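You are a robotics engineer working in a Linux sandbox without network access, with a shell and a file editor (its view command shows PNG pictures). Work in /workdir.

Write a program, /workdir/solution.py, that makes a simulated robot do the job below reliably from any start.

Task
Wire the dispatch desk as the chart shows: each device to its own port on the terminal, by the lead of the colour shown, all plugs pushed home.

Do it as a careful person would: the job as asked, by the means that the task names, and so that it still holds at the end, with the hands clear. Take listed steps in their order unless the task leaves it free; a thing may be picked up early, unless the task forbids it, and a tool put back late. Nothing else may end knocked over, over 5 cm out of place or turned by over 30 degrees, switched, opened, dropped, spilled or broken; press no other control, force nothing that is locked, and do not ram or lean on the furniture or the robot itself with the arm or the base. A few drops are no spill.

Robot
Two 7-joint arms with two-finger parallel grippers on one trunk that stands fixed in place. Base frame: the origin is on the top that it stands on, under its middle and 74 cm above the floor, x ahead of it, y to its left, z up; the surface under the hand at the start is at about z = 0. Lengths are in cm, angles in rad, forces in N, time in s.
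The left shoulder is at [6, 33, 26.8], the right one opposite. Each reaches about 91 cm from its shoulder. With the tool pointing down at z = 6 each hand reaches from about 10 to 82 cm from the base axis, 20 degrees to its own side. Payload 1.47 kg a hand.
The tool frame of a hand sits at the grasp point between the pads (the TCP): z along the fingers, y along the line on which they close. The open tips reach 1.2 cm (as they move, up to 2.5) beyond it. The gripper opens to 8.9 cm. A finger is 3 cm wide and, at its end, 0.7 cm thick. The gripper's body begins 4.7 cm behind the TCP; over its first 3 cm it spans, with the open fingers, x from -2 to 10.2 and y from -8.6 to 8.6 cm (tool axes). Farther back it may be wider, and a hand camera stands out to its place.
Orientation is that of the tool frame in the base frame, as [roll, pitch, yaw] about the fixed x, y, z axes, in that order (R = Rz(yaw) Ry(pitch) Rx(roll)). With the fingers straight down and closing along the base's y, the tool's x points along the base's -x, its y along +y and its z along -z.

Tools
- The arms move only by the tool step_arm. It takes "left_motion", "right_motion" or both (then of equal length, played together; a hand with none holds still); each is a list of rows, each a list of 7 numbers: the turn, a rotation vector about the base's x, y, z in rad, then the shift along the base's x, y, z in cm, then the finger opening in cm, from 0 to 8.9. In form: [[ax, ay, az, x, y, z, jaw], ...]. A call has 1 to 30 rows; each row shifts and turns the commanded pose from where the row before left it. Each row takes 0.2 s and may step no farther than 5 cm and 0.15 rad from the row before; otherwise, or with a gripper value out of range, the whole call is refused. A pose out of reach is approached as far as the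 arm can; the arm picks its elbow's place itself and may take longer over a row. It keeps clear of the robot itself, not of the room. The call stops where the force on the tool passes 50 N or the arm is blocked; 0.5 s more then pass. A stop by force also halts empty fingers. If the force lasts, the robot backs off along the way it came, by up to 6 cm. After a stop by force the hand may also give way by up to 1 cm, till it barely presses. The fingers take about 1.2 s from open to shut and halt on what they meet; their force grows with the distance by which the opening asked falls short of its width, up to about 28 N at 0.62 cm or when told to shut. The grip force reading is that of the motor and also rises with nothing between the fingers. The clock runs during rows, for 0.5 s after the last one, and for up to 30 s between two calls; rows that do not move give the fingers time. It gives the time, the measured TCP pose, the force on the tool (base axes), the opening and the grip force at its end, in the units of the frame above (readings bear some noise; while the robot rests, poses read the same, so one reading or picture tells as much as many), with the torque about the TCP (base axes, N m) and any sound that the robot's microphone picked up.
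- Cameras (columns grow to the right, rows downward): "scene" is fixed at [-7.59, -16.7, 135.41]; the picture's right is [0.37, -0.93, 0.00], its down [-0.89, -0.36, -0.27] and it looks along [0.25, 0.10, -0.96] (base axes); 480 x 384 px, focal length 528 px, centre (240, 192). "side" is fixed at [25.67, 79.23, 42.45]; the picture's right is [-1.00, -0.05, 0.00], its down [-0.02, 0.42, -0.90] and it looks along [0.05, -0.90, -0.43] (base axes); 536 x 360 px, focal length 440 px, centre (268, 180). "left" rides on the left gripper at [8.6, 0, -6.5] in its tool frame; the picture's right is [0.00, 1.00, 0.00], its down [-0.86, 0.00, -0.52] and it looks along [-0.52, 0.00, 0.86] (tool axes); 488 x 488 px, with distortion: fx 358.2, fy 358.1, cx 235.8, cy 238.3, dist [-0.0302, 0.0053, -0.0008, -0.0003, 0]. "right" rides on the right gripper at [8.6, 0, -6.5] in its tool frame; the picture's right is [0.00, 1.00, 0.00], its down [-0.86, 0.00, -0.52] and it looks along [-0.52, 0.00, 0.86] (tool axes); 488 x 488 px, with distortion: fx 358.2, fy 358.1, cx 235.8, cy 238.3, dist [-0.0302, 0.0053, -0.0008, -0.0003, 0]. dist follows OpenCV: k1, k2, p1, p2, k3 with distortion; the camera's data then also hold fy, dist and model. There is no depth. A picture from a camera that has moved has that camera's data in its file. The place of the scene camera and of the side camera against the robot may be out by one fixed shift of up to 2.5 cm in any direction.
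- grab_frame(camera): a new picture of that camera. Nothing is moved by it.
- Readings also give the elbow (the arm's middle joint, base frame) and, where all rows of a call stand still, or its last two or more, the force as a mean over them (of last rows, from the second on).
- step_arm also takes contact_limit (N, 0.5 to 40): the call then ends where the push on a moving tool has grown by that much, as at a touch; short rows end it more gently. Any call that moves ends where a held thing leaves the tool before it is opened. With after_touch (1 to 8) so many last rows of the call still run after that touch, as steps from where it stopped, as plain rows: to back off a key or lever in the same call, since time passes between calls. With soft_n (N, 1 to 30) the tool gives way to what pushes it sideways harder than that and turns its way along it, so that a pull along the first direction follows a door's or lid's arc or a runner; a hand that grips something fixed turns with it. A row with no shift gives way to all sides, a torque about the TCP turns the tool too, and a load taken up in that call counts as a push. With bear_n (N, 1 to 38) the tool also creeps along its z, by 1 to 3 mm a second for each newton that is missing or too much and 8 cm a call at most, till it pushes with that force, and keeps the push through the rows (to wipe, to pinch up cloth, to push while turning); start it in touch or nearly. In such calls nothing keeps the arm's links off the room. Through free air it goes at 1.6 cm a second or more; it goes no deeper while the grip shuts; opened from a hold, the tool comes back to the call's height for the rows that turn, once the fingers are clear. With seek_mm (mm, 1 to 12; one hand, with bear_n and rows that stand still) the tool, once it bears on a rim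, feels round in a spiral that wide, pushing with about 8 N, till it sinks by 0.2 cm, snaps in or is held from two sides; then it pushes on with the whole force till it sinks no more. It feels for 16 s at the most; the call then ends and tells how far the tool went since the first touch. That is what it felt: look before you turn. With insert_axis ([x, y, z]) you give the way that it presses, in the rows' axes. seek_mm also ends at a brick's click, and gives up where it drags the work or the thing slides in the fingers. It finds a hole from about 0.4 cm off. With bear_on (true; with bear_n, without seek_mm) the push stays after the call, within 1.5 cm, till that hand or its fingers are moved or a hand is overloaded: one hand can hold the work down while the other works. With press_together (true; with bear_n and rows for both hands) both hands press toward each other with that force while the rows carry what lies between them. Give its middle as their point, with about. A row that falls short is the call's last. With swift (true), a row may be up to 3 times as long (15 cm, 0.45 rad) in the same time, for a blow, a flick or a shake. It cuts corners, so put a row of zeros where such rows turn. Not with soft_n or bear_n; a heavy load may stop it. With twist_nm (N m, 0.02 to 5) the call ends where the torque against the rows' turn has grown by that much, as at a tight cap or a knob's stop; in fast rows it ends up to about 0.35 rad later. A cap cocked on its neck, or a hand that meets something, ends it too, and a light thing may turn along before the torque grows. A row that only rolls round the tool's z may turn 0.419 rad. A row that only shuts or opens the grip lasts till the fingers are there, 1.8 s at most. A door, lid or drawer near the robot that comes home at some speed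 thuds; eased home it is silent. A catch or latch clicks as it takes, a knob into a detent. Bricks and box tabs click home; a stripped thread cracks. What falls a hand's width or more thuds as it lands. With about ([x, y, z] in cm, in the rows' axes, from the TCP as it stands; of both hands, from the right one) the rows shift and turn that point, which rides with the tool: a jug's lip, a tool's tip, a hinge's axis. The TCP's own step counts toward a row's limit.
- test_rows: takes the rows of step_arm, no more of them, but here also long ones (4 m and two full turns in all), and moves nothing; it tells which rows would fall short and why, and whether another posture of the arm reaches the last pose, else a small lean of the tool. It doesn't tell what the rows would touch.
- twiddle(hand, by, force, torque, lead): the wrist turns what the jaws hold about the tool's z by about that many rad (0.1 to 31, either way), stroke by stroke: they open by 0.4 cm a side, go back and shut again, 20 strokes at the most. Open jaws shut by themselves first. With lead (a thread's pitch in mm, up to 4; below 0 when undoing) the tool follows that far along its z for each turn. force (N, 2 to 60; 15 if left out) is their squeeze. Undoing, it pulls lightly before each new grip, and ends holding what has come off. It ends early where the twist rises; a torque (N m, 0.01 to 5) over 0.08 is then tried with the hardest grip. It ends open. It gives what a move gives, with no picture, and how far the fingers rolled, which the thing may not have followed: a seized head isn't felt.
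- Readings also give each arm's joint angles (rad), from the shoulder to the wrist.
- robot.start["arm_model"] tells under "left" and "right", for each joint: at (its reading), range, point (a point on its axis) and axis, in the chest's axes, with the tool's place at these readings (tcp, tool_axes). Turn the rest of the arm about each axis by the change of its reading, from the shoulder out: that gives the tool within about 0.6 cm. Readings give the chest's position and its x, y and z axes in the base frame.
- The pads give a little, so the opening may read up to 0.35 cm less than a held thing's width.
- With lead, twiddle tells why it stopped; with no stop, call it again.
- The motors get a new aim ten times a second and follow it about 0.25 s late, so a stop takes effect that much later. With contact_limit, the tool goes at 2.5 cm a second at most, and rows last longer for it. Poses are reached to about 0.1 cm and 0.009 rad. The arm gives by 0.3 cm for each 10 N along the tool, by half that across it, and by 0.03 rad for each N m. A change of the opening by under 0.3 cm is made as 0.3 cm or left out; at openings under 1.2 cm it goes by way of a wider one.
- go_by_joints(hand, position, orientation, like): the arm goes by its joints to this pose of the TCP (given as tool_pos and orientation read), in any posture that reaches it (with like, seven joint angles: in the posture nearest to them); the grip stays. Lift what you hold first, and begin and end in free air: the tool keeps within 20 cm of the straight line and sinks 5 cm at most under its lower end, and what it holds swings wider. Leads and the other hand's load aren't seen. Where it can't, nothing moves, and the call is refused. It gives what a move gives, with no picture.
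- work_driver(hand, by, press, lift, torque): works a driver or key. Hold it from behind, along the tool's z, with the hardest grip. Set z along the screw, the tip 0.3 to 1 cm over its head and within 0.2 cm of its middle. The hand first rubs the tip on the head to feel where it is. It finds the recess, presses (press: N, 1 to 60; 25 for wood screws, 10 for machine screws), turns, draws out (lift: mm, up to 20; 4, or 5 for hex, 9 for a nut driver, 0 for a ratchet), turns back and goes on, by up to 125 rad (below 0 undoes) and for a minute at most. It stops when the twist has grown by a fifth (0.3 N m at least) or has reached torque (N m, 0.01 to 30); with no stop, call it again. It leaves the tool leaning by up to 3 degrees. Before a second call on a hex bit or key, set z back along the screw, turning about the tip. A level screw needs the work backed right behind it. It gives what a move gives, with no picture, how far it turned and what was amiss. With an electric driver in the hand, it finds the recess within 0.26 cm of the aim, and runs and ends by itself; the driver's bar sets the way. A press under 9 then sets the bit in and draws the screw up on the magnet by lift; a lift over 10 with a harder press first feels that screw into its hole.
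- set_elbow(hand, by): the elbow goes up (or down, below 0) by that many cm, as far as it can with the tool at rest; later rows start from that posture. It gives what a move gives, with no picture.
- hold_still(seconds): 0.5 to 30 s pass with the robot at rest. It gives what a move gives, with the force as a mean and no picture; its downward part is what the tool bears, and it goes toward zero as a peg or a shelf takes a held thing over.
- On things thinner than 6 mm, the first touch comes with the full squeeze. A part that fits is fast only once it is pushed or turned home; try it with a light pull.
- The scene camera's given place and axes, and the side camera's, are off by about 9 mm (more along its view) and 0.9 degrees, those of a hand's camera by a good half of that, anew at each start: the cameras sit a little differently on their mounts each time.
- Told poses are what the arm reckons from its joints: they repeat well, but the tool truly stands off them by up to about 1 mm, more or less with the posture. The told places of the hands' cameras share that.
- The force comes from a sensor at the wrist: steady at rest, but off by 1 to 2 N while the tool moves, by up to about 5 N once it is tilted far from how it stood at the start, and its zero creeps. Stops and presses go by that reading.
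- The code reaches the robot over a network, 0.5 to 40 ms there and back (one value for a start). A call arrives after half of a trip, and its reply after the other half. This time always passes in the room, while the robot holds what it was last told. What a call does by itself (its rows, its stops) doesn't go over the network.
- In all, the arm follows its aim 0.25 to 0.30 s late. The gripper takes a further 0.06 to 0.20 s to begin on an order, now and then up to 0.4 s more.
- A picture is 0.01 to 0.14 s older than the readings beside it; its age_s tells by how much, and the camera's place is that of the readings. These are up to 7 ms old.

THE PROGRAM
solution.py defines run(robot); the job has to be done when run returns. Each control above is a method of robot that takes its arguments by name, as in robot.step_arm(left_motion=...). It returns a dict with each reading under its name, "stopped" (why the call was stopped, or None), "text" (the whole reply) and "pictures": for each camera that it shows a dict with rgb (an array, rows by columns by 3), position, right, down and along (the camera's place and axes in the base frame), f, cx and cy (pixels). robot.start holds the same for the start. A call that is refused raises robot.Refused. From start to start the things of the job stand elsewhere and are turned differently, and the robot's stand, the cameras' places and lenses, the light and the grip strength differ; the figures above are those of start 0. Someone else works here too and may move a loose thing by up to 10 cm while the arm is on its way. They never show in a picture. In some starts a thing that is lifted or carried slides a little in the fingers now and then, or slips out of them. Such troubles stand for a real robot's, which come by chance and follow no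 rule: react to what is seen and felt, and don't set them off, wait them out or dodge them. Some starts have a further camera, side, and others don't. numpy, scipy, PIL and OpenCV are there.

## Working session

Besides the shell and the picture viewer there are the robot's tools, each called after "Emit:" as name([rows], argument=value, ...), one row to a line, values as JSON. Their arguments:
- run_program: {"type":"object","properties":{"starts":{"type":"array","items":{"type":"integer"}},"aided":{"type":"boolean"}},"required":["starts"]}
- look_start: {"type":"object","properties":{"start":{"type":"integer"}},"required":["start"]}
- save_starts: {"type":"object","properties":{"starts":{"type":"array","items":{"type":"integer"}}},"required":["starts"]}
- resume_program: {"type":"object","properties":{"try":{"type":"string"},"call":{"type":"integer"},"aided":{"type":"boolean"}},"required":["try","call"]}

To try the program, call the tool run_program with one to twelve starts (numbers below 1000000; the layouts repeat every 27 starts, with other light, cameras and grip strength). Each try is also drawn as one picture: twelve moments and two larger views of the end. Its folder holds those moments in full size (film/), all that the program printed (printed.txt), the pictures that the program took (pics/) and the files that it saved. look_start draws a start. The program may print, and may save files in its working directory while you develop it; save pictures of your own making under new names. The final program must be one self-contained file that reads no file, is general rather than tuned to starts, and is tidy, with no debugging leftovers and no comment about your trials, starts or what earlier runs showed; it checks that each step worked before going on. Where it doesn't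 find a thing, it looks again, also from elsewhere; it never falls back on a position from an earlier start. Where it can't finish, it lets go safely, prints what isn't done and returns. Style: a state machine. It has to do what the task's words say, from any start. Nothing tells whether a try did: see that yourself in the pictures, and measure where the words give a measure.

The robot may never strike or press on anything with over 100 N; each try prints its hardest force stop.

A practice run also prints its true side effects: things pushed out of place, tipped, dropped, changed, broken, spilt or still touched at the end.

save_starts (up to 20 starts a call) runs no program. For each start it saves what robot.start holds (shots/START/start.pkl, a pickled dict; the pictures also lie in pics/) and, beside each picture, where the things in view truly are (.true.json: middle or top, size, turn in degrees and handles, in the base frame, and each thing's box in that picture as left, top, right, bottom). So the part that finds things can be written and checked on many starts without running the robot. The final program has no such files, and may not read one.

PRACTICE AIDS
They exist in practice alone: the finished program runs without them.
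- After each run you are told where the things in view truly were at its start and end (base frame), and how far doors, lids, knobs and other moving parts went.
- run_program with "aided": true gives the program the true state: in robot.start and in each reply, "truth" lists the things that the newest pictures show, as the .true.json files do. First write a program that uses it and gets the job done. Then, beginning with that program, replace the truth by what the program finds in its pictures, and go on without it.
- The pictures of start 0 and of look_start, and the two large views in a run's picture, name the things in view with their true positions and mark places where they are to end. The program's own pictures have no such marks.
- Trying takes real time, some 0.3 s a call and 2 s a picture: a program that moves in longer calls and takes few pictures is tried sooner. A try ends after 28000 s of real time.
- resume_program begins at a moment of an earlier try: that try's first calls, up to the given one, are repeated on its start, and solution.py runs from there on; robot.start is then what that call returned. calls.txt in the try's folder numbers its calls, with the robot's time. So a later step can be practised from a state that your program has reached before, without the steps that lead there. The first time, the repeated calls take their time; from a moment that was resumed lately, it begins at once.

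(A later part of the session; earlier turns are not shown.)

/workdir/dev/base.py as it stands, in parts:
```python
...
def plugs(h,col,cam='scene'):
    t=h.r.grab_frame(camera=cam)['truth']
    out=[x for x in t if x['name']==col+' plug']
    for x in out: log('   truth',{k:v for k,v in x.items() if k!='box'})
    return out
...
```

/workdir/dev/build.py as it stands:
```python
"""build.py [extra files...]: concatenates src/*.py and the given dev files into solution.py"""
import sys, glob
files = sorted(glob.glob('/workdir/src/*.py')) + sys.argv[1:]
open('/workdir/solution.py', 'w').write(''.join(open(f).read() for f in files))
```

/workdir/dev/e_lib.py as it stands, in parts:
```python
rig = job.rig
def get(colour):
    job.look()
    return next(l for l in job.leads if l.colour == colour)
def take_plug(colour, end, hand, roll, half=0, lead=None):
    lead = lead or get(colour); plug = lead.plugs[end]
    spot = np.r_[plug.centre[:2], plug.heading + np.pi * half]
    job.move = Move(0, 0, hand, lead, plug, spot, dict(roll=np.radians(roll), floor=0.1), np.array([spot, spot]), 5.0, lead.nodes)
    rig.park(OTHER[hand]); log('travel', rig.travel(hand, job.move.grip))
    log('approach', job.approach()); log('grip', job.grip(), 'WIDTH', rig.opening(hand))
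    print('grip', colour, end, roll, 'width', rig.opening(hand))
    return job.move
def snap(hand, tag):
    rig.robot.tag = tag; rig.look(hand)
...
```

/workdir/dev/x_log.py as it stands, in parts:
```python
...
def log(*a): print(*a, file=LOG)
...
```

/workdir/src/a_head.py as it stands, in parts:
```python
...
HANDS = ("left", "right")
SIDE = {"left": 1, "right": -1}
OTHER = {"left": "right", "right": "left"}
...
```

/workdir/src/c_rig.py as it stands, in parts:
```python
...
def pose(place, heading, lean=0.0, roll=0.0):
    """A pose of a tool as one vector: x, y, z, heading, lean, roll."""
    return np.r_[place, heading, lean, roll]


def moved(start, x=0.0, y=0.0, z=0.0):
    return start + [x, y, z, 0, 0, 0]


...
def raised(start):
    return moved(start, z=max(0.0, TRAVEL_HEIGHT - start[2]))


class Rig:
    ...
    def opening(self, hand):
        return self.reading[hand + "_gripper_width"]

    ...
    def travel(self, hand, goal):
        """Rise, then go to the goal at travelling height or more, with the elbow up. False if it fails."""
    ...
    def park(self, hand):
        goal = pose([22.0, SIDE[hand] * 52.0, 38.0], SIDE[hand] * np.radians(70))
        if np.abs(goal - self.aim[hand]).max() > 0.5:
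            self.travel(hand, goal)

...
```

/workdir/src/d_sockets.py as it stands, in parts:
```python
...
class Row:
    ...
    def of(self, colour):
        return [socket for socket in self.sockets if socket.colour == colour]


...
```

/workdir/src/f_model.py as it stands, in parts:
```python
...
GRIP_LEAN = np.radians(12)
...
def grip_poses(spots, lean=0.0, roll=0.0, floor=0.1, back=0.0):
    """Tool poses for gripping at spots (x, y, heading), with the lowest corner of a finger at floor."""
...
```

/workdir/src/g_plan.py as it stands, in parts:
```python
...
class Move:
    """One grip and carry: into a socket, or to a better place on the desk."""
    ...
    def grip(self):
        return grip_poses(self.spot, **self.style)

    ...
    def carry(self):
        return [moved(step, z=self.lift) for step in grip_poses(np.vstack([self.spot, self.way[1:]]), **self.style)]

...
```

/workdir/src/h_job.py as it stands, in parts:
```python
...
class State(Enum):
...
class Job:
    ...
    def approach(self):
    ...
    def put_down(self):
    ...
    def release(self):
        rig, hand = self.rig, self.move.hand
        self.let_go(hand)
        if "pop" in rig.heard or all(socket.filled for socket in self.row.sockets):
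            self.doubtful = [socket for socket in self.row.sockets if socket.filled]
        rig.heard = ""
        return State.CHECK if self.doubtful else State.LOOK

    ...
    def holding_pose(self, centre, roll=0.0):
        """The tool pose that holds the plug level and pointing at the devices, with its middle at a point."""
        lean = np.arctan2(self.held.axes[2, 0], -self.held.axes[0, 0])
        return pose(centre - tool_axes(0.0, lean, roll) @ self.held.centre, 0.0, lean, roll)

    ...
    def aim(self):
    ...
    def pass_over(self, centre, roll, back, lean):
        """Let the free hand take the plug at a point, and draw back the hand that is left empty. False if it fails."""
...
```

```bash
cd /workdir; sed -E "s/\{'hand'.*\]\} //" runs/032_start51/log.txt | cut -c1-250 | head -120
```

```text
   #1 [2.6] go_by_jointsr [21.97, -51.93, 37.98] h-69.9 l0.1 r0.0 F[0.2, 0.1, 0.1] w8.87 q[-0.3, -0.8, -0.3, 2.2, -0.2, 1.7, -2.5]  (5s)
   #2 [3.8] go_by_jointsl [28.06, 5.97, 24.97] h0.2 l12.0 r-0.0 F[0.2, -0.2, -0.2] w8.87 q[1.0, -0.5, -0.0, 2.5, -0.2, 1.1, -2.0]  (2s)
   #3 [5.4] l [28.05, 6.02, 7.84] h0.1 l11.9 r0.1 F[-0.2, -0.1, -0.3] w0.0 q[1.0, -0.2, -0.0, 2.8, -0.4, 0.5, -1.9]   (3s)
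CASE left 6 1
   #4 [8.2] l [27.13, 6.02, 12.86] h0.1 l11.9 r-0.0 F[-0.4, -0.1, -0.5] w0.0 q[1.0, -0.4, -0.0, 2.7, -0.3, 0.7, -1.9] {'contact_limit': 6}  (5s)
   #5 [10.2] go_by_jointsr [29.0, -13.92, 24.99] h0.1 l0.1 r-0.2 F[0.1, -0.2, 0.1] w8.87 q[0.9, -0.6, -0.1, 2.5, -0.1, 1.2, -2.4]  (4s)
   #6 [12.3] l [27.06, 7.32, 12.31] h0.1 l12.0 r-45.1 F[-1.7, -0.2, -0.4] w0.0 q[1.5, -0.5, -1.3, 3.2, -0.8, -0.4, -2.1] {'contact_limit': 10}  (4s)
   #7 [15.2] r [31.11, 1.16, 15.88] h0.3 l0.2 r45.0 F[0.2, 0.3, 0.9] w3.16 q[1.9, -0.6, -1.1, 2.8, 0.7, 0.1, -3.1]   (6s)
   #8 [18.0] r [31.11, 4.62, 12.33] h0.2 l0.2 r45.0 F[0.1, 0.3, 0.7] w3.16 q[2.4, -0.6, -1.5, 2.7, 0.4, -0.1, -2.9] {'contact_limit': 4}  (7s)
   #9 [19.4] r [31.12, 4.62, 12.33] h0.2 l0.2 r45.0 F[0.2, 0.4, 0.7] w0.0 q[2.4, -0.6, -1.5, 2.7, 0.4, -0.1, -2.9]   (3s)
   #10 [20.4] r [31.12, 4.62, 12.33] h0.2 l0.2 r45.0 F[0.2, 0.4, 0.7] w0.0 q[2.4, -0.6, -1.5, 2.7, 0.4, -0.1, -2.9]   (3s)
   #11 [21.7] l [27.07, 7.33, 12.29] h0.2 l11.8 r-45.0 F[-1.6, -0.4, -0.3] w3.2 q[1.5, -0.5, -1.3, 3.2, -0.8, -0.3, -2.0]   (3s)
   #12 [22.5] l [27.07, 7.33, 12.29] h0.2 l11.8 r-45.0 F[-1.8, -0.4, -0.4] w3.2 q[1.5, -0.5, -1.3, 3.2, -0.8, -0.3, -2.0]   (2s)
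   #13 [24.6] l [26.03, 10.79, 15.69] h0.1 l12.0 r-45.2 F[-1.4, -0.3, -0.4] w3.2 q[1.0, -0.5, -1.0, 3.0, -2.0, -0.4, -0.9]   (5s)
   #14 [26.5] r [31.12, 4.05, 11.09] h51.3 l51.3 r89.7 F[0.5, 0.4, 1.4] w0.0 q[2.1, -1.8, -2.2, 2.7, -0.8, -0.1, -3.1] {'contact_limit': 10}  (4s)
   #15 [29.0] l [25.54, 12.4, 12.12] h-40.9 l52.7 r-88.8 F[-0.2, 1.6, -0.1] w3.2 q[1.6, -1.4, -2.6, 2.7, -2.5, -0.5, -1.6]  stopped in row 7 (left hand): the arm was blocked (forearm on something outside); the commanded pose is now the measured one (
        ['the left forearm leant on something, up to 37 N', 'stops so far: 1', 'stopped in row 7 (left hand): the arm was blocked (forearm on something outside); the commanded pose is now the measured one']
   #16 [32.3] l [29.13, 26.04, 24.88] h-0.6 l-0.4 r-0.1 F[0.2, 0.2, 0.5] w3.2 q[-0.0, -0.3, 0.3, 2.3, -3.1, -1.2, 0.2]   (8s)
        ['the left forearm leant on something, up to 9 N', 'stops so far: 1']
   #17 [36.9] go_by_jointsl [21.98, 52.02, 38.0] h70.2 l0.1 r-0.0 F[-0.2, 0.0, 0.1] w3.2 q[-0.3, -0.8, -0.3, 2.2, -0.2, 1.7, -2.5]  (12s)
        ['stops so far: 1']
   #18 [40.1] r [31.22, 5.99, 13.02] h0.0 l-0.3 r-0.4 F[0.1, 0.3, 0.0] w0.0 q[3.0, -0.3, -2.0, 2.2, -0.4, 0.9, -1.9] {'contact_limit': 10}  (7s)
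        ['stops so far: 1']
   #19 [41.2] r [31.18, 5.95, 25.08] h0.1 l0.1 r-0.3 F[0.2, -0.2, -0.1] w0.0 q[2.4, -0.2, -1.4, 2.0, -0.2, 1.2, -2.0]   (3s)
        ['stops so far: 1']
   #20 [43.7] go_by_jointsr [28.15, -0.02, 24.99] h-0.1 l12.2 r0.0 F[0.2, 0.1, -0.1] w0.0 q[0.9, -0.3, 0.2, 2.4, -0.2, 1.0, -2.0]  (5s)
        ['stops so far: 1']
   #21 [45.3] r [28.11, -0.03, 7.83] h-0.1 l12.1 r0.1 F[0.2, 0.1, 0.0] w0.0 q[0.8, -0.0, 0.2, 2.6, -0.4, 0.5, -1.8]   (3s)
        ['stops so far: 1']
CASE right 0 1
   #22 [48.1] r [27.1, 0.01, 12.85] h-0.0 l12.2 r0.2 F[0.4, 0.3, 0.0] w0.0 q[0.9, -0.2, 0.2, 2.6, -0.3, 0.6, -1.9] {'contact_limit': 6}  (6s)
        ['stops so far: 1']
   #23 [50.0] go_by_jointsl [28.99, 19.97, 25.01] h0.0 l-0.1 r0.3 F[-0.5, 0.0, 0.4] w3.2 q[0.8, -0.8, -0.2, 2.6, -0.2, 1.3, -2.5]  (4s)
        ['stops so far: 1']
   #24 [53.2] r [26.58, -1.76, 11.72] h-139.0 l-127.2 r89.6 F[0.3, 0.6, 1.3] w0.0 q[2.4, -1.5, -2.6, 2.9, -1.2, -0.9, -2.7] {'contact_limit': 10}  (7s)
        ['the right forearm leant on something, up to 114 N', 'stops so far: 1']
   #25 [56.3] l [31.17, 6.88, 10.97] h-59.9 l60.0 r-89.4 F[-0.1, 1.7, 0.4] w3.2 q[1.4, -1.9, -2.4, 2.8, -0.9, 0.4, -3.1]   (15s)
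        ['the right forearm leant on something, up to 126 N', 'hardest press of base, trunk or arm so far: 47 N', 'stops so far: 1']
   #26 [57.3] l [31.09, 6.68, 10.86] h29.3 l-29.0 r-89.5 F[-0.5, 1.9, 0.0] w3.2 q[1.4, -1.9, -2.4, 2.8, -0.9, 0.4, -3.1] {'contact_limit': 4} stopped in row 3 (left hand): the arm was blocked (forearm on something outside); the commanded pose is now 
        ['the right forearm leant on something, up to 119 N', 'hardest press of base, trunk or arm so far: 59 N', 'stops so far: 2', 'stopped in row 3 (left hand): the arm was blocked (forearm on something outside); the commanded pose is now the meas
   #27 [58.1] l [31.09, 6.7, 10.81] h29.3 l-29.0 r-89.5 F[-0.2, 1.5, 0.4] w3.2 q[1.4, -1.9, -2.4, 2.8, -0.9, 0.4, -3.1]   (3s)
        ['the right forearm leant on something, up to 52 N', 'hardest press of base, trunk or arm so far: 59 N', 'stops so far: 2']
   #28 [58.8] l [31.09, 6.7, 10.82] h29.3 l-29.0 r-89.5 F[-0.3, 1.4, 0.4] w3.2 q[1.4, -1.9, -2.4, 2.8, -0.9, 0.4, -3.1]   (3s)
        ['the right forearm leant on something, up to 50 N', 'hardest press of base, trunk or arm so far: 59 N', 'stops so far: 2']
   #29 [60.4] l [31.02, 9.65, 10.99] h-11.9 l12.3 r-89.5 F[-0.3, 1.3, 0.6] w3.2 q[1.2, -1.9, -2.4, 2.8, -0.9, 0.6, -3.1]  stopped in row 5 (left hand): the arm was blocked; the commanded pose is now the measured one (6s)
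        ['the right forearm leant on something, up to 51 N', 'hardest press of base, trunk or arm so far: 59 N', 'stops so far: 3', 'stopped in row 5 (left hand): the arm was blocked; the commanded pose is now the measured one']
   #30 [63.5] l [28.96, 20.04, 25.1] h-0.1 l-0.2 r0.0 F[-0.3, -0.2, 0.1] w3.2 q[1.5, -1.0, -0.7, 2.6, -0.6, 1.5, -2.0]   (11s)
        ['the right forearm leant on something, up to 32 N', 'hardest press of base, trunk or arm so far: 59 N', 'stops so far: 3']
   #31 [66.2] go_by_jointsl [21.97, 52.05, 37.99] h70.1 l-0.2 r0.0 F[-0.2, 0.1, 0.1] w3.2 q[-0.3, -0.8, -0.3, 2.2, -0.2, 1.7, -2.5]  (8s)
        ['the right forearm leant on something, up to 26 N', 'hardest press of base, trunk or arm so far: 59 N', 'stops so far: 3']
   #32 [69.4] r [27.0, 0.07, 13.04] h-0.4 l11.9 r0.1 F[0.1, 0.2, -0.3] w0.0 q[1.2, -0.2, -0.1, 2.6, -0.3, 0.7, -1.8] {'contact_limit': 10}  (6s)
        ['the right forearm leant on something, up to 23 N', 'hardest press of base, trunk or arm so far: 59 N', 'stops so far: 3']
   #33 [70.6] r [27.0, 0.08, 25.07] h-0.3 l11.9 r0.2 F[0.1, 0.2, -0.4] w0.0 q[1.2, -0.4, -0.1, 2.4, -0.2, 1.1, -1.9]   (2s)
        ['hardest press of base, trunk or arm so far: 59 N', 'stops so far: 3']
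   #34 [71.7] go_by_jointsr [28.06, -6.04, 24.96] h0.2 l11.8 r0.0 F[0.2, 0.3, 0.1] w0.0 q[1.1, -0.5, -0.1, 2.5, -0.2, 1.1, -2.0]  (2s)
        ['hardest press of base, trunk or arm so far: 59 N', 'stops so far: 3']
   #35 [73.3] r [28.05, -5.98, 7.9] h0.2 l11.8 r-0.1 F[0.3, 0.3, 0.2] w0.0 q[1.0, -0.2, -0.0, 2.8, -0.4, 0.5, -1.9]   (3s)
        ['hardest press of base, trunk or arm so far: 59 N', 'stops so far: 3']
CASE right -6 -1
   #36 [76.0] r [27.12, -5.96, 12.81] h0.2 l11.9 r0.0 F[0.2, 0.2, -0.1] w0.0 q[1.0, -0.3, -0.0, 2.7, -0.3, 0.7, -1.9] {'contact_limit': 6}  (5s)
        ['hardest press of base, trunk or arm so far: 59 N', 'stops so far: 3']
   #37 [78.1] go_by_jointsl [29.0, 13.97, 24.91] h-0.0 l-0.3 r0.0 F[-0.2, 0.0, 0.1] w3.2 q[0.9, -0.6, -0.1, 2.5, -0.1, 1.2, -2.4]  (4s)
        ['hardest press of base, trunk or arm so far: 59 N', 'stops so far: 3']
   #38 [80.2] r [27.1, -7.37, 12.29] h0.1 l12.2 r45.2 F[0.3, 0.5, 0.8] w0.0 q[1.5, -0.5, -1.3, 3.2, -0.8, -0.4, -2.1] {'contact_limit': 10}  (4s)
        ['hardest press of base, trunk or arm so far: 59 N', 'stops so far: 3']
   #39 [83.1] l [31.15, -1.15, 15.79] h0.1 l-0.2 r-45.2 F[-1.1, -0.2, 0.6] w3.2 q[1.9, -0.6, -1.1, 2.8, 0.7, 0.1, -3.1]   (5s)
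        ['hardest press of base, trunk or arm so far: 59 N', 'stops so far: 3']
   #40 [85.9] l [31.2, -4.6, 12.37] h0.0 l-0.2 r-45.2 F[-1.2, 0.1, 0.2] w3.2 q[2.4, -0.6, -1.5, 2.7, 0.5, -0.1, -2.9] {'contact_limit': 4}  (5s)
        ['hardest press of base, trunk or arm so far: 59 N', 'stops so far: 3']
   #41 [87.2] l [31.16, -4.61, 12.36] h-0.1 l-0.0 r-44.7 F[-1.1, -0.3, 0.1] w0.0 q[2.4, -0.6, -1.5, 2.7, 0.5, -0.1, -2.9]   (2s)
        ['hardest press of base, trunk or arm so far: 59 N', 'stops so far: 3']
   #42 [88.2] l [31.17, -4.61, 12.36] h-0.1 l-0.0 r-44.7 F[-1.1, -0.1, 0.2] w0.0 q[2.4, -0.6, -1.5, 2.7, 0.5, -0.1, -2.9]   (2s)
        ['hardest press of base, trunk or arm so far: 59 N', 'stops so far: 3']
   #43 [89.6] r [27.1, -7.37, 12.3] h0.0 l12.2 r45.0 F[0.3, 0.7, 0.5] w3.2 q[1.5, -0.5, -1.2, 3.2, -0.8, -0.4, -2.1]   (3s)
        ['hardest press of base, trunk or arm so far: 59 N', 'stops so far: 3']
   #44 [90.4] r [27.1, -7.37, 12.3] h0.0 l12.2 r45.0 F[0.3, 0.6, 0.6] w3.2 q[1.5, -0.5, -1.2, 3.2, -0.8, -0.4, -2.1]   (1s)
        ['hardest press of base, trunk or arm so far: 59 N', 'stops so far: 3']
   #45 [92.4] r [26.03, -10.77, 15.72] h0.1 l12.4 r45.1 F[0.4, 0.7, 0.5] w3.2 q[1.0, -0.5, -1.0, 3.0, -2.1, -0.4, -0.9]   (4s)
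        ['hardest press of base, trunk or arm so far: 59 N', 'stops so far: 3']
   #46 [94.4] l [31.13, -4.05, 11.05] h61.2 l-61.1 r-89.7 F[-0.2, 1.7, 0.3] w0.0 q[2.1, -1.8, -2.2, 2.7, -0.8, -0.1, -3.1] {'contact_limit': 10}  (4s)
        ['hardest press of base, trunk or arm so far: 59 N', 'stops so far: 3']
   #47 [97.4] r [25.94, -12.71, 12.66] h29.6 l41.5 r88.5 F[0.5, 0.6, 1.1] w3.2 q[1.7, -1.4, -2.6, 2.7, -2.4, -0.5, -1.7]  stopped in row 7 (right hand): the arm was blocked; the commanded pose is now the measured one (6s)
        ['the right forearm leant on something, up to 34 N', 'hardest press of base, trunk or arm so far: 59 N', 'stops so far: 4', 'stopped in row 7 (right hand): the arm was blocked; the commanded pose is now the measured one']
   #48 [100.8] r [29.04, -25.96, 24.95] h0.9 l-0.2 r-0.1 F[0.6, 0.7, -0.2] w3.2 q[-0.1, -0.3, 0.3, 2.3, -3.1, -1.2, 0.2]   (7s)
        ['hardest press of base, trunk or arm so far: 59 N', 'stops so far: 4']
   #49 [105.7] go_by_jointsr [21.96, -51.99, 37.97] h-69.9 l0.2 r0.1 F[0.3, 0.4, 0.1] w3.2 q[-0.3, -0.8, -0.3, 2.2, -0.2, 1.7, -2.5]  (12s)
        ['hardest press of base, trunk or arm so far: 59 N', 'stops so far: 4']
   #50 [108.9] l [31.13, -5.98, 12.96] h0.5 l0.3 r0.2 F[-0.4, -0.2, 0.0] w0.0 q[3.0, -0.3, -1.9, 2.2, -0.4, 0.9, -1.9] {'contact_limit': 10}  (7s)
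        ['hardest press of base, trunk or arm so far: 59 N', 'stops so far: 4']
   #51 [110.0] l [31.21, -5.99, 25.09] h0.5 l0.4 r0.1 F[-0.5, -0.2, -0.1] w0.0 q[2.5, -0.2, -1.4, 2.0, -0.2, 1.2, -2.0]   (3s)
        ['hardest press of base, trunk or arm so far: 59 N', 'stops so far: 4']
   #52 [112.5] go_by_jointsl [28.1, 13.02, 24.96] h-0.1 l11.9 r-0.1 F[-0.8, -0.3, -0.6] w0.0 q[0.9, -0.8, -0.0, 2.6, -0.2, 1.1, -2.2]  (5s)
        ['hardest press of base, trunk or arm so far: 59 N', 'stops so far: 4']
   #53 [114.1] l [28.12, 12.94, 7.87] h-0.1 l11.8 r-0.1 F[-0.6, -0.5, -0.1] w0.0 q[0.8, -0.4, -0.0, 3.0, -0.4, 0.4, -2.1]   (3s)
        ['hardest press of base, trunk or arm so far: 59 N', 'stops so far: 4']
CASE left 13 -1
   #54 [116.9] l [27.14, 12.99, 12.81] h-0.1 l11.9 r-0.1 F[-0.7, -0.2, -0.6] w0.0 q[0.9, -0.6, -0.0, 2.9, -0.3, 0.7, -2.1] {'contact_limit': 6}  (5s)
        ['hardest press of base, trunk or arm so far: 59 N', 'stops so far: 4']
   #55 [118.9] go_by_jointsr [28.97, -7.01, 25.01] h0.2 l0.1 r-0.0 F[-0.1, 0.5, 0.2] w3.2 q[0.8, -0.4, 0.0, 2.4, 0.0, 1.2, -2.3]  (4s)
        ['hardest press of base, trunk or arm so far: 59 N', 'stops so far: 4']
   #56 [121.6] l [27.09, 13.66, 12.12] h-0.1 l11.8 r-34.6 F[-1.6, -0.6, -0.4] w0.0 q[1.2, -1.3, -1.4, 3.2, -1.4, 0.7, -1.9] {'contact_limit': 10}  (5s)
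        ["left hand out of reach, approached as far as the arm can: row 6 (row 6: the arm would meet the robot's body; short by 0.2 cm and 0.122 rad)", 'hardest press of base, trunk or arm so far: 59 N', 'stops so far: 4']
   #57 [123.8] go_by_jointsr [21.99, -52.0, 37.98] h-70.2 l-0.3 r0.1 F[0.2, 0.4, 0.2] w3.2 q[-0.3, -0.8, -0.3, 2.2, -0.2, 1.7, -2.5]  (3s)
        ['hardest press of base, trunk or arm so far: 59 N', 'stops so far: 4']
   #58 [125.4] l [27.15, 13.06, 12.83] h0.1 l12.5 r0.2 F[-0.6, -0.6, -0.6] w0.0 q[1.7, -0.9, -0.9, 2.8, -1.0, 1.1, -1.5] {'contact_limit': 10}  (3s)
        ['hardest press of base, trunk or arm so far: 59 N', 'stops so far: 4']
   #59 [126.5] l [27.1, 13.04, 25.03] h0.1 l12.6 r0.0 F[-0.2, -0.5, -0.7] w0.0 q[1.8, -1.0, -0.6, 2.6, -0.8, 1.5, -1.6]   (2s)
        ['hardest press of base, trunk or arm so far: 59 N', 'stops so far: 4']
   #60 [128.6] go_by_jointsl [28.1, 30.02, 24.97] h-0.1 l12.1 r-0.2 F[-0.8, -0.6, -0.7] w0.0 q[0.6, -1.2, -0.3, 2.8, -0.4, 1.4, -2.6]  (4s)
        ['hardest press of base, trunk or arm so far: 59 N', 'stops so far: 4']
   #61 [130.7] l [28.08, 30.03, 7.86] h-0.1 l12.1 r-0.1 F[-0.7, -0.4, -0.6] w0.0 q[0.9, -1.4, -1.1, 3.2, -1.3, 1.3, -2.2]   (4s)
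        ['hardest press of base, trunk or arm so far: 59 N', 'stops so far: 4']
CASE left 30 1
   #62 [135.9] l [27.18, 20.07, 12.94] h-0.1 l12.2 r-0.2 F[-1.0, -0.3, -0.5] w0.0 q[1.4, -1.2, -0.8, 3.0, -1.0, 1.2, -1.8] {'contact_limit': 6}  (9s)
        ['hardest press of base, trunk or arm so far: 59 N', 'stops so far: 4']
   #63 [138.1] go_by_jointsr [28.94, 0.08, 24.95] h0.2 l0.2 r0.0 F[-0.7, -0.1, 0.1] w3.2 q[1.0, -0.2, -0.0, 2.2, -0.0, 1.2, -2.2]  (4s)
        ['hardest press of base, trunk or arm so far: 59 N', 'stops so far: 4']
   #64 [139.6] l [27.28, 20.86, 12.66] h0.0 l12.2 r-28.1 F[-1.7, -0.8, -0.7] w0.0 q[0.9, -2.0, -1.5, 3.2, -1.3, 1.5, -2.1] {'contact_limit': 10}  (3s)
        ['left hand out of reach, approached as far as the arm can: row 5 (row 5: joint 2, 4 at its end (1 is at the shoulder); short by 0.2 cm and 0.07 rad)', 'hardest press of base, trunk or arm so far: 59 N', 'stops so far: 4']
   #65 [142.0] go_by_jointsr [21.97, -52.02, 37.98] h-70.2 l0.1 r-0.1 F[0.1, 0.5, 0.2] w3.2 q[-0.3, -0.8, -0.3, 2.2, -0.2, 1.7, -2.5]  (4s)
```

```bash
cd /workdir; cat >> dev/e_lib.py <<'EOF'
def front_pass(colour, end, giver):
    lead = get(colour); plug = lead.plugs[end]; socket = job.row.of(colour)[end]
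    spot = np.r_[plug.centre[:2], plug.heading]
    move = job.move = Move(0, 0, giver, lead, plug, spot, dict(lean=0.0, floor=0.2, back=-2.15), np.array([spot, spot]), 5.0, lead.nodes)
    rig.park(OTHER[giver]); rig.travel(giver, move.grip)
    log('approach', job.approach()); log('grip', job.grip()); print('front width', rig.opening(giver))
    move.socket = socket
    centre = np.array([29.0, 4.0 * SIDE[giver], 11.0]); taker = OTHER[giver]
    rig.move({giver: [moved(rig.aim[giver], z=0.6)]}, stride=0.3)
    rig.move({giver: [moved(rig.aim[giver], z=5), job.holding_pose(centre)]}, stride=0.5, contact_limit=6)
    snap(giver, 'held')
    aside = {hand: raised(pose(centre + [0, 20 * SIDE[hand], 0], 0.0)) for hand in HANDS}
    rig.travel(taker, aside[taker])
    print('pass', job.pass_over(centre, np.radians(45), 1.2, GRIP_LEAN), rig.opening(taker))
    snap(taker, 'passed')
    rig.move({giver: [aside[giver]]}, stride=1.5); rig.park(giver)
    rig.move({taker: [job.holding_pose(centre)]}, stride=0.5, contact_limit=10)
    job.taken = grip_poses(spot, GRIP_LEAN); job.awry = False; job.rounds[State.AIM] = 0
    state = State.AIM
    while state is not State.LOOK and state is not State.FINISH:
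        state = getattr(job, state.value)()
    print('socket', socket)
def shift_plug(colour, end, hand, goal):
    m = take_plug(colour, end, hand, 0); m.way = np.array([m.spot, goal])
    job.carry(); job.put_down(); job.release()
EOF
cat > dev/e1.py <<'EOF'
shift_plug('red', 0, 'left', [22.0, 14.0, 1.2])
front_pass('red', 0, 'left')
EOF
python3 dev/mk_resume.py 029_start51 8 0 "$(cat dev/e_lib.py dev/e1.py)"
```

```text
resume at call 238
```

Emit:
resume_program(try="029_start51", call=238)

```text
start 51: the program ran to its end; ended at 451 s after 19 calls; force stops 0; side effects: none; picture: runs/033_start51/film.png
truly, at the start (base frame, cm): blue lead middle [32.5, 0.1, 0.3]; blue plug middle [30.4, 23.5, 0.8], turned 5.0 degrees; blue plug middle [34.7, -23.2, 0.8], turned -175.0 degrees; green lead middle [16.3, -14.5, 0.3]; green plug middle [16.6, 3.4, 0.8], turned -1.0 degrees; green plug middle [16.1, -32.5, 0.8], turned 179.0 degrees; red lead middle [21.7, 13.7, 0.8]; red plug middle [23.0, 31.7, 0.8], turned -3.0 degrees; red plug middle [21.1, -4.1, 0.8], turned 177.0 degrees; white lead middle [30.4, -20.4, 0.3]; white plug middle [27.1, -1.2, 0.8], turned 10.0 degrees; white plug middle [33.6, -39.6, 0.8], turned -170.0 degrees; yellow lead middle [24.6, 22.3, 0.3]; yellow plug middle [27.3, 41.7, 0.8], turned -8.0 degrees; yellow plug middle [21.8, 2.8, 0.8], turned 172.0 degrees; wiring chart middle [63.3, -3.0, 13.3], turned -94.0 degrees
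truly, at the end (base frame, cm): blue lead middle [24.4, 17.3, 1.1]; blue plug middle [24.8, 39.1, 0.8], turned -21.0 degrees; blue plug middle [37.3, 1.7, 3.5], turned -93.0 degrees; green lead middle [16.0, -14.5, 0.3]; green plug middle [16.6, 3.4, 0.8], turned -1.0 degrees; red lead middle [14.8, 2.6, 1.0]; red plug middle [11.5, 20.3, 0.9], turned 101.0 degrees; red plug middle [21.3, -13.1, 0.9], turned 130.0 degrees; white lead middle [28.9, -16.9, 1.6]; white plug middle [37.5, -5.6, 3.4], turned -90.0 degrees; white plug middle [37.4, -29.0, 3.4], turned -90.0 degrees; yellow lead middle [21.1, -18.7, 0.3]; yellow plug middle [26.9, -2.3, 0.8], turned -43.0 degrees; yellow plug middle [28.3, -35.3, 0.8], turned -125.0 degrees
grip red 0 0 width 2.55
, line 58, in shift_plug
  File "solution.py", line 1849, in g
    out = f(self) if name != 'look' or time.time() - T0 < CAP else State.FINISH
          ~^^^^^^
  File "solution.py", line 1603, in put_down
    low = pose([*rig.aim[hand][:2], self.taken[2] + 0.12], rig.aim[hand][3], *self.taken[4:])
                                    ~~~~~~~~~~^^^
TypeError: 'NoneType' object is not subscriptable

!approach>look !grip>release !carry>release clock 451 real 43
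```

```bash
cd /workdir; sed -n '/approach/,$p' runs/033_start51/log.txt | cut -c1-260 | head -8; sed -i 's/m = take_plug(colour, end, hand, 0);/m = take_plug(colour, end, hand, 22);/' dev/e_lib.py; python3 dev/mk_resume.py 029_start51 8 0 "$(cat dev/e_lib.py dev/e1.py)"
```

```text
== approach
   #14 [448.0] l [11.41, 20.25, 10.34] h95.1 l0.2 r0.1 F[-0.4, 0.3, -0.1] w2.55 q[2.0, -2.0, -1.0, 3.2, -1.0, 2.0, 0.5]   (3s)
        ['left hand out of reach, approached as far as the arm can: row 4 (row 4: joint 2, 4 at its end (1 is at the shoulder); short by 0.8 cm and 0.0 rad)']
approach State.LOOK
== grip
   #15 [448.9] l [11.4, 20.12, 9.9] h95.2 l0.3 r-0.0 F[-0.2, 0.2, -0.2] w2.55 q[2.0, -2.0, -1.0, 3.2, -1.0, 2.0, 0.5] {'contact_limit': 4}  (1s)
        ['left hand out of reach, approached as far as the arm can: row 2 (row 2: joint 2, 4 at its end (1 is at the shoulder); short by 0.6 cm and 0.0 rad)']
grip State.RELEASE WIDTH 2.55
resume at call 238
```

Emit:
resume_program(try="029_start51", call=238)

```text
start 51: the program ran to its end; ended at 569 s after 81 calls; force stops 1, the hardest at 50 N; side effects: none; picture: runs/034_start51/film.png
truly, at the start (base frame, cm): blue lead middle [32.5, 0.1, 0.3]; blue plug middle [30.4, 23.5, 0.8], turned 5.0 degrees; blue plug middle [34.7, -23.2, 0.8], turned -175.0 degrees; green lead middle [16.3, -14.5, 0.3]; green plug middle [16.6, 3.4, 0.8], turned -1.0 degrees; green plug middle [16.1, -32.5, 0.8], turned 179.0 degrees; red lead middle [21.7, 13.7, 0.8]; red plug middle [23.0, 31.7, 0.8], turned -3.0 degrees; red plug middle [21.1, -4.1, 0.8], turned 177.0 degrees; white lead middle [30.4, -20.4, 0.3]; white plug middle [27.1, -1.2, 0.8], turned 10.0 degrees; white plug middle [33.6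, -39.6, 0.8], turned -170.0 degrees; yellow lead middle [24.6, 22.3, 0.3]; yellow plug middle [27.3, 41.7, 0.8], turned -8.0 degrees; yellow plug middle [21.8, 2.8, 0.8], turned 172.0 degrees; wiring chart middle [63.3, -3.0, 13.3], turned -94.0 degrees
truly, at the end (base frame, cm): blue lead middle [24.4, 17.3, 1.1]; blue plug middle [24.8, 39.1, 0.8], turned -21.0 degrees; blue plug middle [37.3, 1.7, 3.5], turned -93.0 degrees; green lead middle [16.0, -14.5, 0.3]; green plug middle [16.6, 3.4, 0.8], turned -1.0 degrees; red lead middle [15.3, 2.9, 1.0]; red plug middle [12.1, 20.6, 0.9], turned 101.0 degrees; red plug middle [21.3, -13.0, 0.9], turned 129.0 degrees; white lead middle [28.9, -16.9, 1.6]; white plug middle [37.5, -5.6, 3.4], turned -90.0 degrees; white plug middle [37.4, -29.0, 3.4], turned -90.0 degrees; yellow lead middle [21.1, -18.7, 0.3]; yellow plug middle [26.9, -2.3, 0.8], turned -43.0 degrees; yellow plug middle [28.3, -35.3, 0.8], turned -125.0 degrees
grip red 0 22 width 1.97
front width 2.65
pass False 3.23
socket Socket(place=array([39.01, -1.97,  3.29]), kind='slot', colour='red', filled=False, snapped=False, presses=0, misses=0, sense=1)
Not done: no plug is home in the sockets for blue at y = 32, green at y = 17, green at y = 5, red at y = -2, yellow at y = -9, red at y = -19, yellow at y = -39
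!approach>look !grip>release !aim>release !plan>finish clock 568 real 253
```

```bash
cd /workdir; sed -n '/approach/,$p' runs/034_start51/log.txt | sed -E "s/\{'hand'.*\]\} //" | cut -c1-260 | grep -v "_look\|go_by" | head -60
```

```text
== approach
   #14 [446.8] l [12.2, 20.44, 10.03] h94.9 l-0.1 r22.0 F[0.5, 1.0, 0.8] w2.55 q[0.7, -0.9, 0.0, 3.1, 0.3, 1.3, -1.0]   (2s)
   pic p006_left_approach
   fit red q0.88 [11.43 20.4   0.86] d [-0.   -0.08 -0.12] [ 1.64 -3.09 -0.75]
approach State.GRIP
== grip
   #16 [453.1] l [12.33, 20.48, 3.01] h94.4 l-0.1 r22.0 F[0.6, 1.1, 0.9] w2.55 q[1.6, -1.4, -1.6, 3.1, -1.2, 1.4, -0.1] {'contact_limit': 4} stopped in row 20 (left hand): the force on the tool changed by as much as was asked; the commanded pose now lies on th
        ["stopped in row 20 (left hand): the force on the tool changed by as much as was asked; the commanded pose now lies on the row's line, as far along as the tool got"]
   #17 [453.8] l [12.47, 20.48, 2.93] h94.5 l-0.1 r21.9 F[2.0, 1.4, 5.3] w2.55 q[1.6, -1.4, -1.6, 3.1, -1.2, 1.4, -0.1]   (2s)
   #18 [455.0] l [12.44, 20.49, 2.9] h94.0 l-0.0 r21.8 F[1.8, 0.9, 3.5] w1.97 q[1.6, -1.4, -1.6, 3.1, -1.2, 1.4, -0.1]   (3s)
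   #19 [455.9] l [12.44, 20.49, 2.9] h94.0 l-0.0 r21.8 F[1.7, 0.8, 3.6] w1.97 q[1.6, -1.4, -1.6, 3.1, -1.2, 1.4, -0.1]   (2s)
grip State.CARRY WIDTH 1.97
== carry
   #20 [456.9] l [12.41, 20.53, 3.12] h94.0 l-0.1 r21.8 F[1.2, 0.6, 2.6] w1.8 q[1.6, -1.4, -1.6, 3.1, -1.2, 1.4, -0.1]  stopped in row 2 (left hand): the force on the tool passed its limit at 50 N (the readings are from after the stop); the commanded pose is n
        ['stops so far: 1, the hardest at 50 N', 'stopped in row 2 (left hand): the force on the tool passed its limit at 50 N (the readings are from after the stop); the commanded pose is now the measured one']
   #21 [458.0] l [12.97, 20.78, 4.45] h94.0 l-0.1 r21.8 F[0.9, 1.0, 0.5] w1.8 q[1.5, -1.4, -1.5, 3.1, -1.1, 1.5, -0.1]   (5s)
        ['stops so far: 1, the hardest at 50 N']
== put_down
   #22 [459.7] l [12.98, 20.79, 3.1] h94.0 l-0.0 r21.8 F[0.9, 1.0, 1.0] w1.8 q[1.5, -1.4, -1.6, 3.1, -1.2, 1.4, -0.1] {'contact_limit': 4} stopped in row 4 (left hand): the force on the tool changed by as much as was asked; the commanded pose now lies on the r
        ['stops so far: 1, the hardest at 50 N', "stopped in row 4 (left hand): the force on the tool changed by as much as was asked; the commanded pose now lies on the row's line, as far along as the tool got"]
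== release
   #23 [460.9] l [12.98, 20.79, 3.09] h94.0 l-0.0 r21.8 F[0.7, 1.0, 0.7] w2.35 q[1.5, -1.4, -1.6, 3.1, -1.2, 1.4, -0.1]   (3s)
        ['stops so far: 1, the hardest at 50 N']
   #24 [461.7] l [12.98, 20.79, 3.1] h94.0 l-0.0 r21.8 F[0.8, 0.9, 0.6] w2.35 q[1.5, -1.4, -1.6, 3.1, -1.2, 1.4, -0.1]   (1s)
        ['stops so far: 1, the hardest at 50 N']
   #25 [463.4] l [12.95, 20.8, 10.08] h94.0 l-0.1 r21.7 F[0.9, 0.9, 0.5] w2.35 q[1.6, -1.5, -1.2, 3.0, -0.8, 1.6, -0.0]   (3s)
        ['stops so far: 1, the hardest at 50 N']
== look
   #26 [464.8] l [12.93, 20.79, 25.06] h93.9 l-0.2 r21.7 F[1.1, 0.9, 0.6] w2.35 q[1.8, -1.5, -0.7, 2.7, -0.3, 1.8, 0.1]   (2s)
        ['stops so far: 1, the hardest at 50 N']
        ['stops so far: 1, the hardest at 50 N']
        ['stops so far: 1, the hardest at 50 N']
   #29 [472.2] l [24.99, 9.48, 26.95] h0.1 l-19.9 r0.1 F[0.6, 1.0, 0.4] w8.84 q[0.9, -0.4, -0.2, 2.3, 0.2, 1.5, -2.4]   (3s)
   #29 [472.2] r [24.99, -16.47, 27.03] h0.1 l-20.0 r0.1 F[0.4, 0.3, 0.7] w8.87 q[0.9, -0.6, -0.3, 2.4, 0.1, 1.6, -2.5]   (3s)
        ['stops so far: 1, the hardest at 50 N']
   #32 [473.8] l [24.97, 26.54, 27.02] h0.1 l-19.9 r-0.0 F[0.7, 0.7, 0.5] w8.84 q[0.7, -0.7, -0.4, 2.5, -0.1, 1.7, -2.6]   (3s)
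   #32 [473.8] r [24.98, -33.51, 26.93] h-16.4 l-20.0 r0.0 F[0.5, 0.5, 0.9] w8.87 q[0.6, -0.8, -0.5, 2.5, -0.2, 1.7, -2.6]   (3s)
        ['stops so far: 1, the hardest at 50 N']
   #35 [476.4] l [24.96, 43.46, 26.99] h44.0 l-19.9 r0.0 F[-0.1, 0.4, 0.2] w8.84 q[0.3, -0.8, -0.7, 2.4, -0.3, 1.7, -2.5]   (4s)
   #35 [476.4] r [24.99, -50.41, 26.95] h-57.6 l-20.0 r-0.2 F[0.5, 0.5, 0.6] w8.87 q[0.3, -0.8, -0.8, 2.3, -0.3, 1.7, -2.4]   (4s)
        ['stops so far: 1, the hardest at 50 N']
   leads [('red', 36.4, [0, 1], '', [0.77, 0.97]), ('yellow', 39.4, [0, 1], {'red'}, [0.91, 0.96]), ('green', 36.9, [0, 1], {'red', 'yellow'}, [0.71, 0.95]), ('blue', 47.8, [0], '', [1.0, 1.0]), ('white', 39.8, [], '', [1.0, 1.0])]
        ['stops so far: 1, the hardest at 50 N']
        ['stops so far: 1, the hardest at 50 N']
== approach
   #40 [484.7] l [11.57, 22.82, 21.84] h100.2 l-0.0 r0.1 F[0.1, 0.2, -0.4] w2.65 q[1.0, -1.5, 0.0, 2.9, 0.0, 1.7, -0.3]   (2s)
        ["left hand out of reach, approached as far as the arm can: row 1 (row 1: the arm would meet the robot's body; short by 0.7 cm and 0.0 rad)", 'stops so far: 1, the hardest at 50 N']
approach State.LOOK
== grip
   #41 [486.5] l [11.59, 22.8, 20.37] h100.2 l-0.0 r0.1 F[-0.2, 0.3, -0.6] w2.65 q[0.7, -1.6, 0.2, 3.0, 0.2, 1.7, -0.6] {'contact_limit': 4}  (3s)
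        ["left hand out of reach, approached as far as the arm can: row 4 (row 4: the arm would meet the robot's body; short by 0.4 cm and 0.0 rad)", 'stops so far: 1, the hardest at 50 N']
grip State.RELEASE
   #42 [487.7] l [11.6, 22.8, 20.97] h100.2 l-0.0 r0.1 F[-0.3, 0.1, -0.3] w2.65 q[0.7, -1.5, 0.2, 3.0, 0.2, 1.7, -0.6]   (2s)
        ['stops so far: 1, the hardest at 50 N']
   #43 [494.2] l [17.58, 16.2, 21.6] h65.8 l1.0 r0.2 F[-0.3, 0.2, -0.5] w2.65 q[0.9, -1.0, 0.1, 2.8, 0.1, 1.3, -1.1] {'contact_limit': 6}  (8s)
        ['stops so far: 1, the hardest at 50 N']
   #44 [500.8] l [26.62, 6.3, 14.94] h13.9 l2.6 r0.1 F[-0.4, 0.0, -0.4] w2.65 q[1.0, -0.4, -0.1, 2.6, -0.1, 0.8, -1.9] {'contact_limit': 6}  (8s)
        ['stops so far: 1, the hardest at 50 N']
   #45 [503.0] l [29.0, 3.66, 13.2] h0.0 l2.9 r-0.1 F[-0.6, 0.2, -0.8] w2.65 q[1.0, -0.2, -0.1, 2.6, -0.1, 0.8, -2.1] {'contact_limit': 6}  (3s)
        ['stops so far: 1, the hardest at 50 N']
```

```bash
cd /workdir; sed -i 's/m = take_plug(colour, end, hand, 22);/m = take_plug(colour, end, hand, 28);/' dev/e_lib.py; python3 dev/mk_resume.py 029_start51 8 0 "$(cat dev/e_lib.py dev/e1.py)"
```

```text
resume at call 238
```

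Emit:
resume_program(try="029_start51", call=238)

```text
start 51: the program ran to its end; ended at 572 s after 82 calls; force stops 0; side effects: none; picture: runs/035_start51/film.png
truly, at the start (base frame, cm): blue lead middle [32.5, 0.1, 0.3]; blue plug middle [30.4, 23.5, 0.8], turned 5.0 degrees; blue plug middle [34.7, -23.2, 0.8], turned -175.0 degrees; green lead middle [16.3, -14.5, 0.3]; green plug middle [16.6, 3.4, 0.8], turned -1.0 degrees; green plug middle [16.1, -32.5, 0.8], turned 179.0 degrees; red lead middle [21.7, 13.7, 0.8]; red plug middle [23.0, 31.7, 0.8], turned -3.0 degrees; red plug middle [21.1, -4.1, 0.8], turned 177.0 degrees; white lead middle [30.4, -20.4, 0.3]; white plug middle [27.1, -1.2, 0.8], turned 10.0 degrees; white plug middle [33.6, -39.6, 0.8], turned -170.0 degrees; yellow lead middle [24.6, 22.3, 0.3]; yellow plug middle [27.3, 41.7, 0.8], turned -8.0 degrees; yellow plug middle [21.8, 2.8, 0.8], turned 172.0 degrees; wiring chart middle [63.3, -3.0, 13.3], turned -94.0 degrees
truly, at the end (base frame, cm): blue lead middle [24.9, 17.8, 1.0]; blue plug middle [24.7, 40.0, 0.8], turned -13.0 degrees; blue plug middle [37.3, 1.7, 3.5], turned -93.0 degrees; green lead middle [15.9, -14.6, 0.3]; green plug middle [17.4, 3.0, 0.8], turned -11.0 degrees; red lead middle [12.1, 14.2, 1.1]; red plug middle [20.5, 5.8, 1.2], turned -43.0 degrees; red plug middle [16.6, 26.2, 0.9], turned -77.0 degrees; white lead middle [28.9, -16.9, 1.6]; white plug middle [37.5, -5.6, 3.4], turned -90.0 degrees; white plug middle [37.4, -29.0, 3.4], turned -90.0 degrees; yellow lead middle [21.1, -18.6, 0.3]; yellow plug middle [26.9, -2.2, 0.8], turned -46.0 degrees; yellow plug middle [28.3, -35.3, 0.8], turned -125.0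 degrees
grip red 0 28 width 1.9
front width 2.18
pass False 8.87
socket Socket(place=array([39.01, -1.97,  3.29]), kind='slot', colour='red', filled=False, snapped=False, presses=0, misses=0, sense=1)
Not done: no plug is home in the sockets for blue at y = 32, green at y = 17, green at y = 5, red at y = -2, yellow at y = -9, red at y = -19, yellow at y = -39
!grip>release !aim>put_down !plan>finish clock 572 real 445
```

```bash
cd /workdir; sed -n '/approach/,$p' runs/035_start51/log.txt | sed -E "s/\{'hand'.*\]\} //" | cut -c1-220 | grep -v "_look\|go_by" | sed -n '25,75p'; ls runs/035_start51/*.pkl | grep -v look | xargs -n1 basename | tr '\n' ' '
```

```text
   #27 [471.6] l [23.14, 13.52, 25.03] h68.6 l-0.1 r27.6 F[1.6, 1.4, 0.6] w2.45 q[0.9, -0.3, -0.1, 2.3, 0.1, 1.6, -1.2]   (2s)
   #30 [477.5] l [25.02, 9.53, 27.0] h0.0 l-20.0 r-0.0 F[0.9, 0.9, 0.5] w8.84 q[1.1, -0.4, -0.3, 2.3, 0.1, 1.5, -2.4]   (3s)
   #30 [477.5] r [25.05, -16.49, 27.02] h0.0 l-20.1 r-0.1 F[0.4, 0.4, 0.5] w8.87 q[0.9, -0.6, -0.3, 2.4, 0.1, 1.6, -2.5]   (3s)
   #33 [479.1] l [24.96, 26.53, 27.04] h0.0 l-20.0 r-0.2 F[0.9, 0.7, 0.6] w8.84 q[0.8, -0.8, -0.5, 2.5, -0.1, 1.7, -2.6]   (3s)
   #33 [479.1] r [25.01, -33.5, 26.99] h-16.5 l-20.1 r0.1 F[0.3, 0.5, 0.8] w8.87 q[0.6, -0.8, -0.5, 2.5, -0.2, 1.7, -2.6]   (3s)
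   #36 [481.8] l [25.01, 43.54, 27.02] h44.0 l-19.8 r-0.1 F[-0.1, 0.4, 0.3] w8.84 q[0.4, -0.9, -0.7, 2.4, -0.3, 1.7, -2.4]   (4s)
   #36 [481.8] r [24.98, -50.41, 26.99] h-57.8 l-20.0 r-0.1 F[0.2, 0.5, 0.8] w8.87 q[0.3, -0.8, -0.8, 2.3, -0.3, 1.7, -2.4]   (4s)
   leads [('red', 36.3, [0, 1], '', [0.87, 0.97]), ('yellow', 39.5, [0, 1], {'red'}, [0.91, 0.96]), ('green', 36.8, [0, 1], {'yellow', 'red'}, [0.49, 0.96]), ('blue', 47.7, [0], {'red'}, [0.96, 1.0]), ('white', 39.8, [],
== approach
   #41 [489.8] l [22.23, 16.34, 9.59] h61.7 l0.2 r0.0 F[-0.2, 0.1, -0.5] w2.65 q[0.8, -0.7, -0.0, 3.0, -0.0, 0.8, -1.2]   (2s)
   pic p013_left_approach
   fit red q0.41 [21.36 14.33  1.15] d [-0.02 -0.13  0.  ] [-1.12  3.46  0.77]
   fit red q0.69 [21.34 14.15  1.36] d [-0.17 -0.19  0.09] [-11.9   -7.19   4.44]
   fit red q0.86 [21.43 14.22  1.29] d [-0.07 -0.15 -0.23] [15.93  8.91  5.99]
approach State.GRIP
== grip
   #43 [494.2] l [22.5, 16.15, 2.85] h62.7 l0.2 r0.2 F[-0.2, 0.1, 1.0] w2.65 q[0.8, -0.3, -0.0, 3.1, -0.0, 0.4, -1.2] {'contact_limit': 4} stopped in row 18 (left hand): the force on the tool changed by as much as was as
        ["stopped in row 18 (left hand): the force on the tool changed by as much as was asked; the commanded pose now lies on the row's line, as far along as the tool got"]
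   #44 [495.0] l [22.48, 16.16, 2.94] h62.7 l0.2 r0.1 F[-0.4, 0.2, -0.7] w2.65 q[0.8, -0.3, -0.0, 3.1, -0.0, 0.4, -1.2]   (3s)
   #45 [496.4] l [22.48, 16.16, 2.94] h62.7 l0.2 r0.1 F[-0.4, 0.1, -0.5] w2.18 q[0.8, -0.3, -0.0, 3.1, -0.0, 0.4, -1.2]   (4s)
   #46 [497.3] l [22.48, 16.16, 2.94] h62.7 l0.2 r0.1 F[-0.4, 0.2, -0.5] w2.18 q[0.8, -0.3, -0.0, 3.1, -0.0, 0.4, -1.2]   (2s)
grip State.RELEASE
   #47 [498.5] l [22.46, 16.07, 3.56] h62.7 l0.2 r0.1 F[-0.1, 0.3, -0.4] w2.18 q[0.8, -0.4, -0.0, 3.1, -0.0, 0.4, -1.2]   (5s)
   #48 [505.3] l [17.87, 7.52, 7.13] h42.1 l-54.3 r-0.0 F[0.8, 1.8, 1.0] w1.6 q[1.8, -0.0, -1.3, 2.8, 1.0, 1.1, -2.7] {'contact_limit': 6}  (30s)
   #49 [507.7] l [15.97, 4.17, 6.72] h34.6 l-76.2 r-0.2 F[2.0, 3.4, 1.8] w1.6 q[1.2, 0.5, -0.7, 2.5, 1.2, 1.7, -3.1] {'contact_limit': 6} stopped in row 10 (left hand): the arm was blocked (hand on something outside); th
        ['the left wrist leant on something, up to 39 N', 'hardest press of base, trunk or arm so far: 32 N', 'stops so far: 1', 'stopped in row 10 (left hand): the arm was blocked (hand on something outside); the comman
   pic p014_left_held
        ['the left wrist leant on something, up to 13 N', 'hardest press of base, trunk or arm so far: 32 N', 'stops so far: 1']
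   #52 [511.3] l [16.02, 4.07, 6.91] h34.7 l-76.6 r-0.6 F[2.4, 3.3, 1.7] w1.6 q[1.2, 0.5, -0.7, 2.5, 1.2, 1.7, -3.1] {'contact_limit': 10} stopped in row 2 (left hand): the arm was blocked (hand on something outside); th
        ['the left wrist leant on something, up to 47 N', 'hardest press of base, trunk or arm so far: 39 N', 'stops so far: 2', 'stopped in row 2 (left hand): the arm was blocked (hand on something outside); the command
   pic p015_right_passed
   #54 [515.9] l [28.95, 24.17, 24.83] h0.0 l0.1 r0.1 F[-0.5, 0.3, -0.8] w1.6 q[1.0, -0.9, -0.5, 2.6, -0.4, 1.4, -2.4]   (21s)
        ['the left wrist leant on something, up to 21 N', 'hardest press of base, trunk or arm so far: 39 N', 'stops so far: 2']
        ['hardest press of base, trunk or arm so far: 39 N', 'stops so far: 2']
   #56 [524.6] r [18.86, -13.02, 14.76] h0.2 l-82.7 r-0.1 F[1.1, 0.2, 1.7] w3.16 q[0.7, 0.4, -0.2, 2.2, 0.5, 2.0, -3.0] {'contact_limit': 10}  (20s)
        ['hardest press of base, trunk or arm so far: 39 N', 'stops so far: 2']
   #57 [526.0] r [18.19, -12.47, 14.16] h0.3 l-88.8 r0.7 F[0.7, 0.1, 2.1] w3.16 q[0.7, 0.5, -0.2, 2.1, 0.6, 2.0, -3.0] {'contact_limit': 10} stopped in row 4 (right hand): the arm was blocked (hand on something outside);
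        ['the right wrist leant on something, up to 25 N', 'hardest press of base, trunk or arm so far: 39 N', 'stops so far: 3', 'stopped in row 4 (right hand): the arm was blocked (hand on something outside); the comma
== aim
   #58 [532.5] l [20.21, 39.41, 30.19] h57.0 l-30.8 r0.3 F[-0.4, 0.6, 0.0] w1.6 q[-0.2, -0.8, -0.4, 2.4, 0.0, 1.9, -2.5] {'contact_limit': 6}  (22s)
        ['hardest press of base, trunk or arm so far: 39 N', 'stops so far: 3']
   #59 [539.1] l [18.4, 26.85, 22.37] h44.3 l-61.5 r0.2 F[1.1, 2.2, 1.2] w1.6 q[0.0, -0.4, -0.4, 2.7, 0.3, 1.8, -2.7] {'contact_limit': 6}  (23s)
        ['hardest press of base, trunk or arm so far: 39 N', 'stops so far: 3']
   #60 [545.7] l [16.69, 14.81, 15.12] h31.6 l-90.9 r0.2 F[3.0, 4.1, 2.1] w1.6 q[0.3, 0.3, -0.2, 2.5, 0.7, 1.8, -3.0] {'contact_limit': 6} stopped in row 30 (left hand): the arm was blocked (hand on something outside); t
        ['the left wrist leant on something, up to 48 N', 'hardest press of base, trunk or arm so far: 47 N', 'stops so far: 4', 'stopped in row 30 (left hand): the arm was blocked (hand on something outside); the comman
   pic p016_left_aim
   fit red q0.00 [15.9  14.21 36.64] d [ 0. -0. -0.] [ 0. -0.  0.]
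== put_down
   #62 [548.7] l [16.68, 14.81, 15.12] h31.8 l-32.6 r-0.2 F[0.6, 1.2, 0.4] w1.6 q[0.6, -0.7, -0.1, 2.9, 0.5, 1.2, -2.3] {'contact_limit': 4} stopped in row 10 (left hand): the force on the tool changed by as much as was 
        ['the right wrist leant on something, up to 4 N', 'hardest press of base, trunk or arm so far: 47 N', 'stops so far: 4', "stopped in row 10 (left hand): the force on the tool changed by as much as was asked; the 
== release
mounts.pkl p006_left_approach.pkl p013_left_approach.pkl p014_left_held.pkl p015_right_passed.pkl p016_left_aim.pkl 
```

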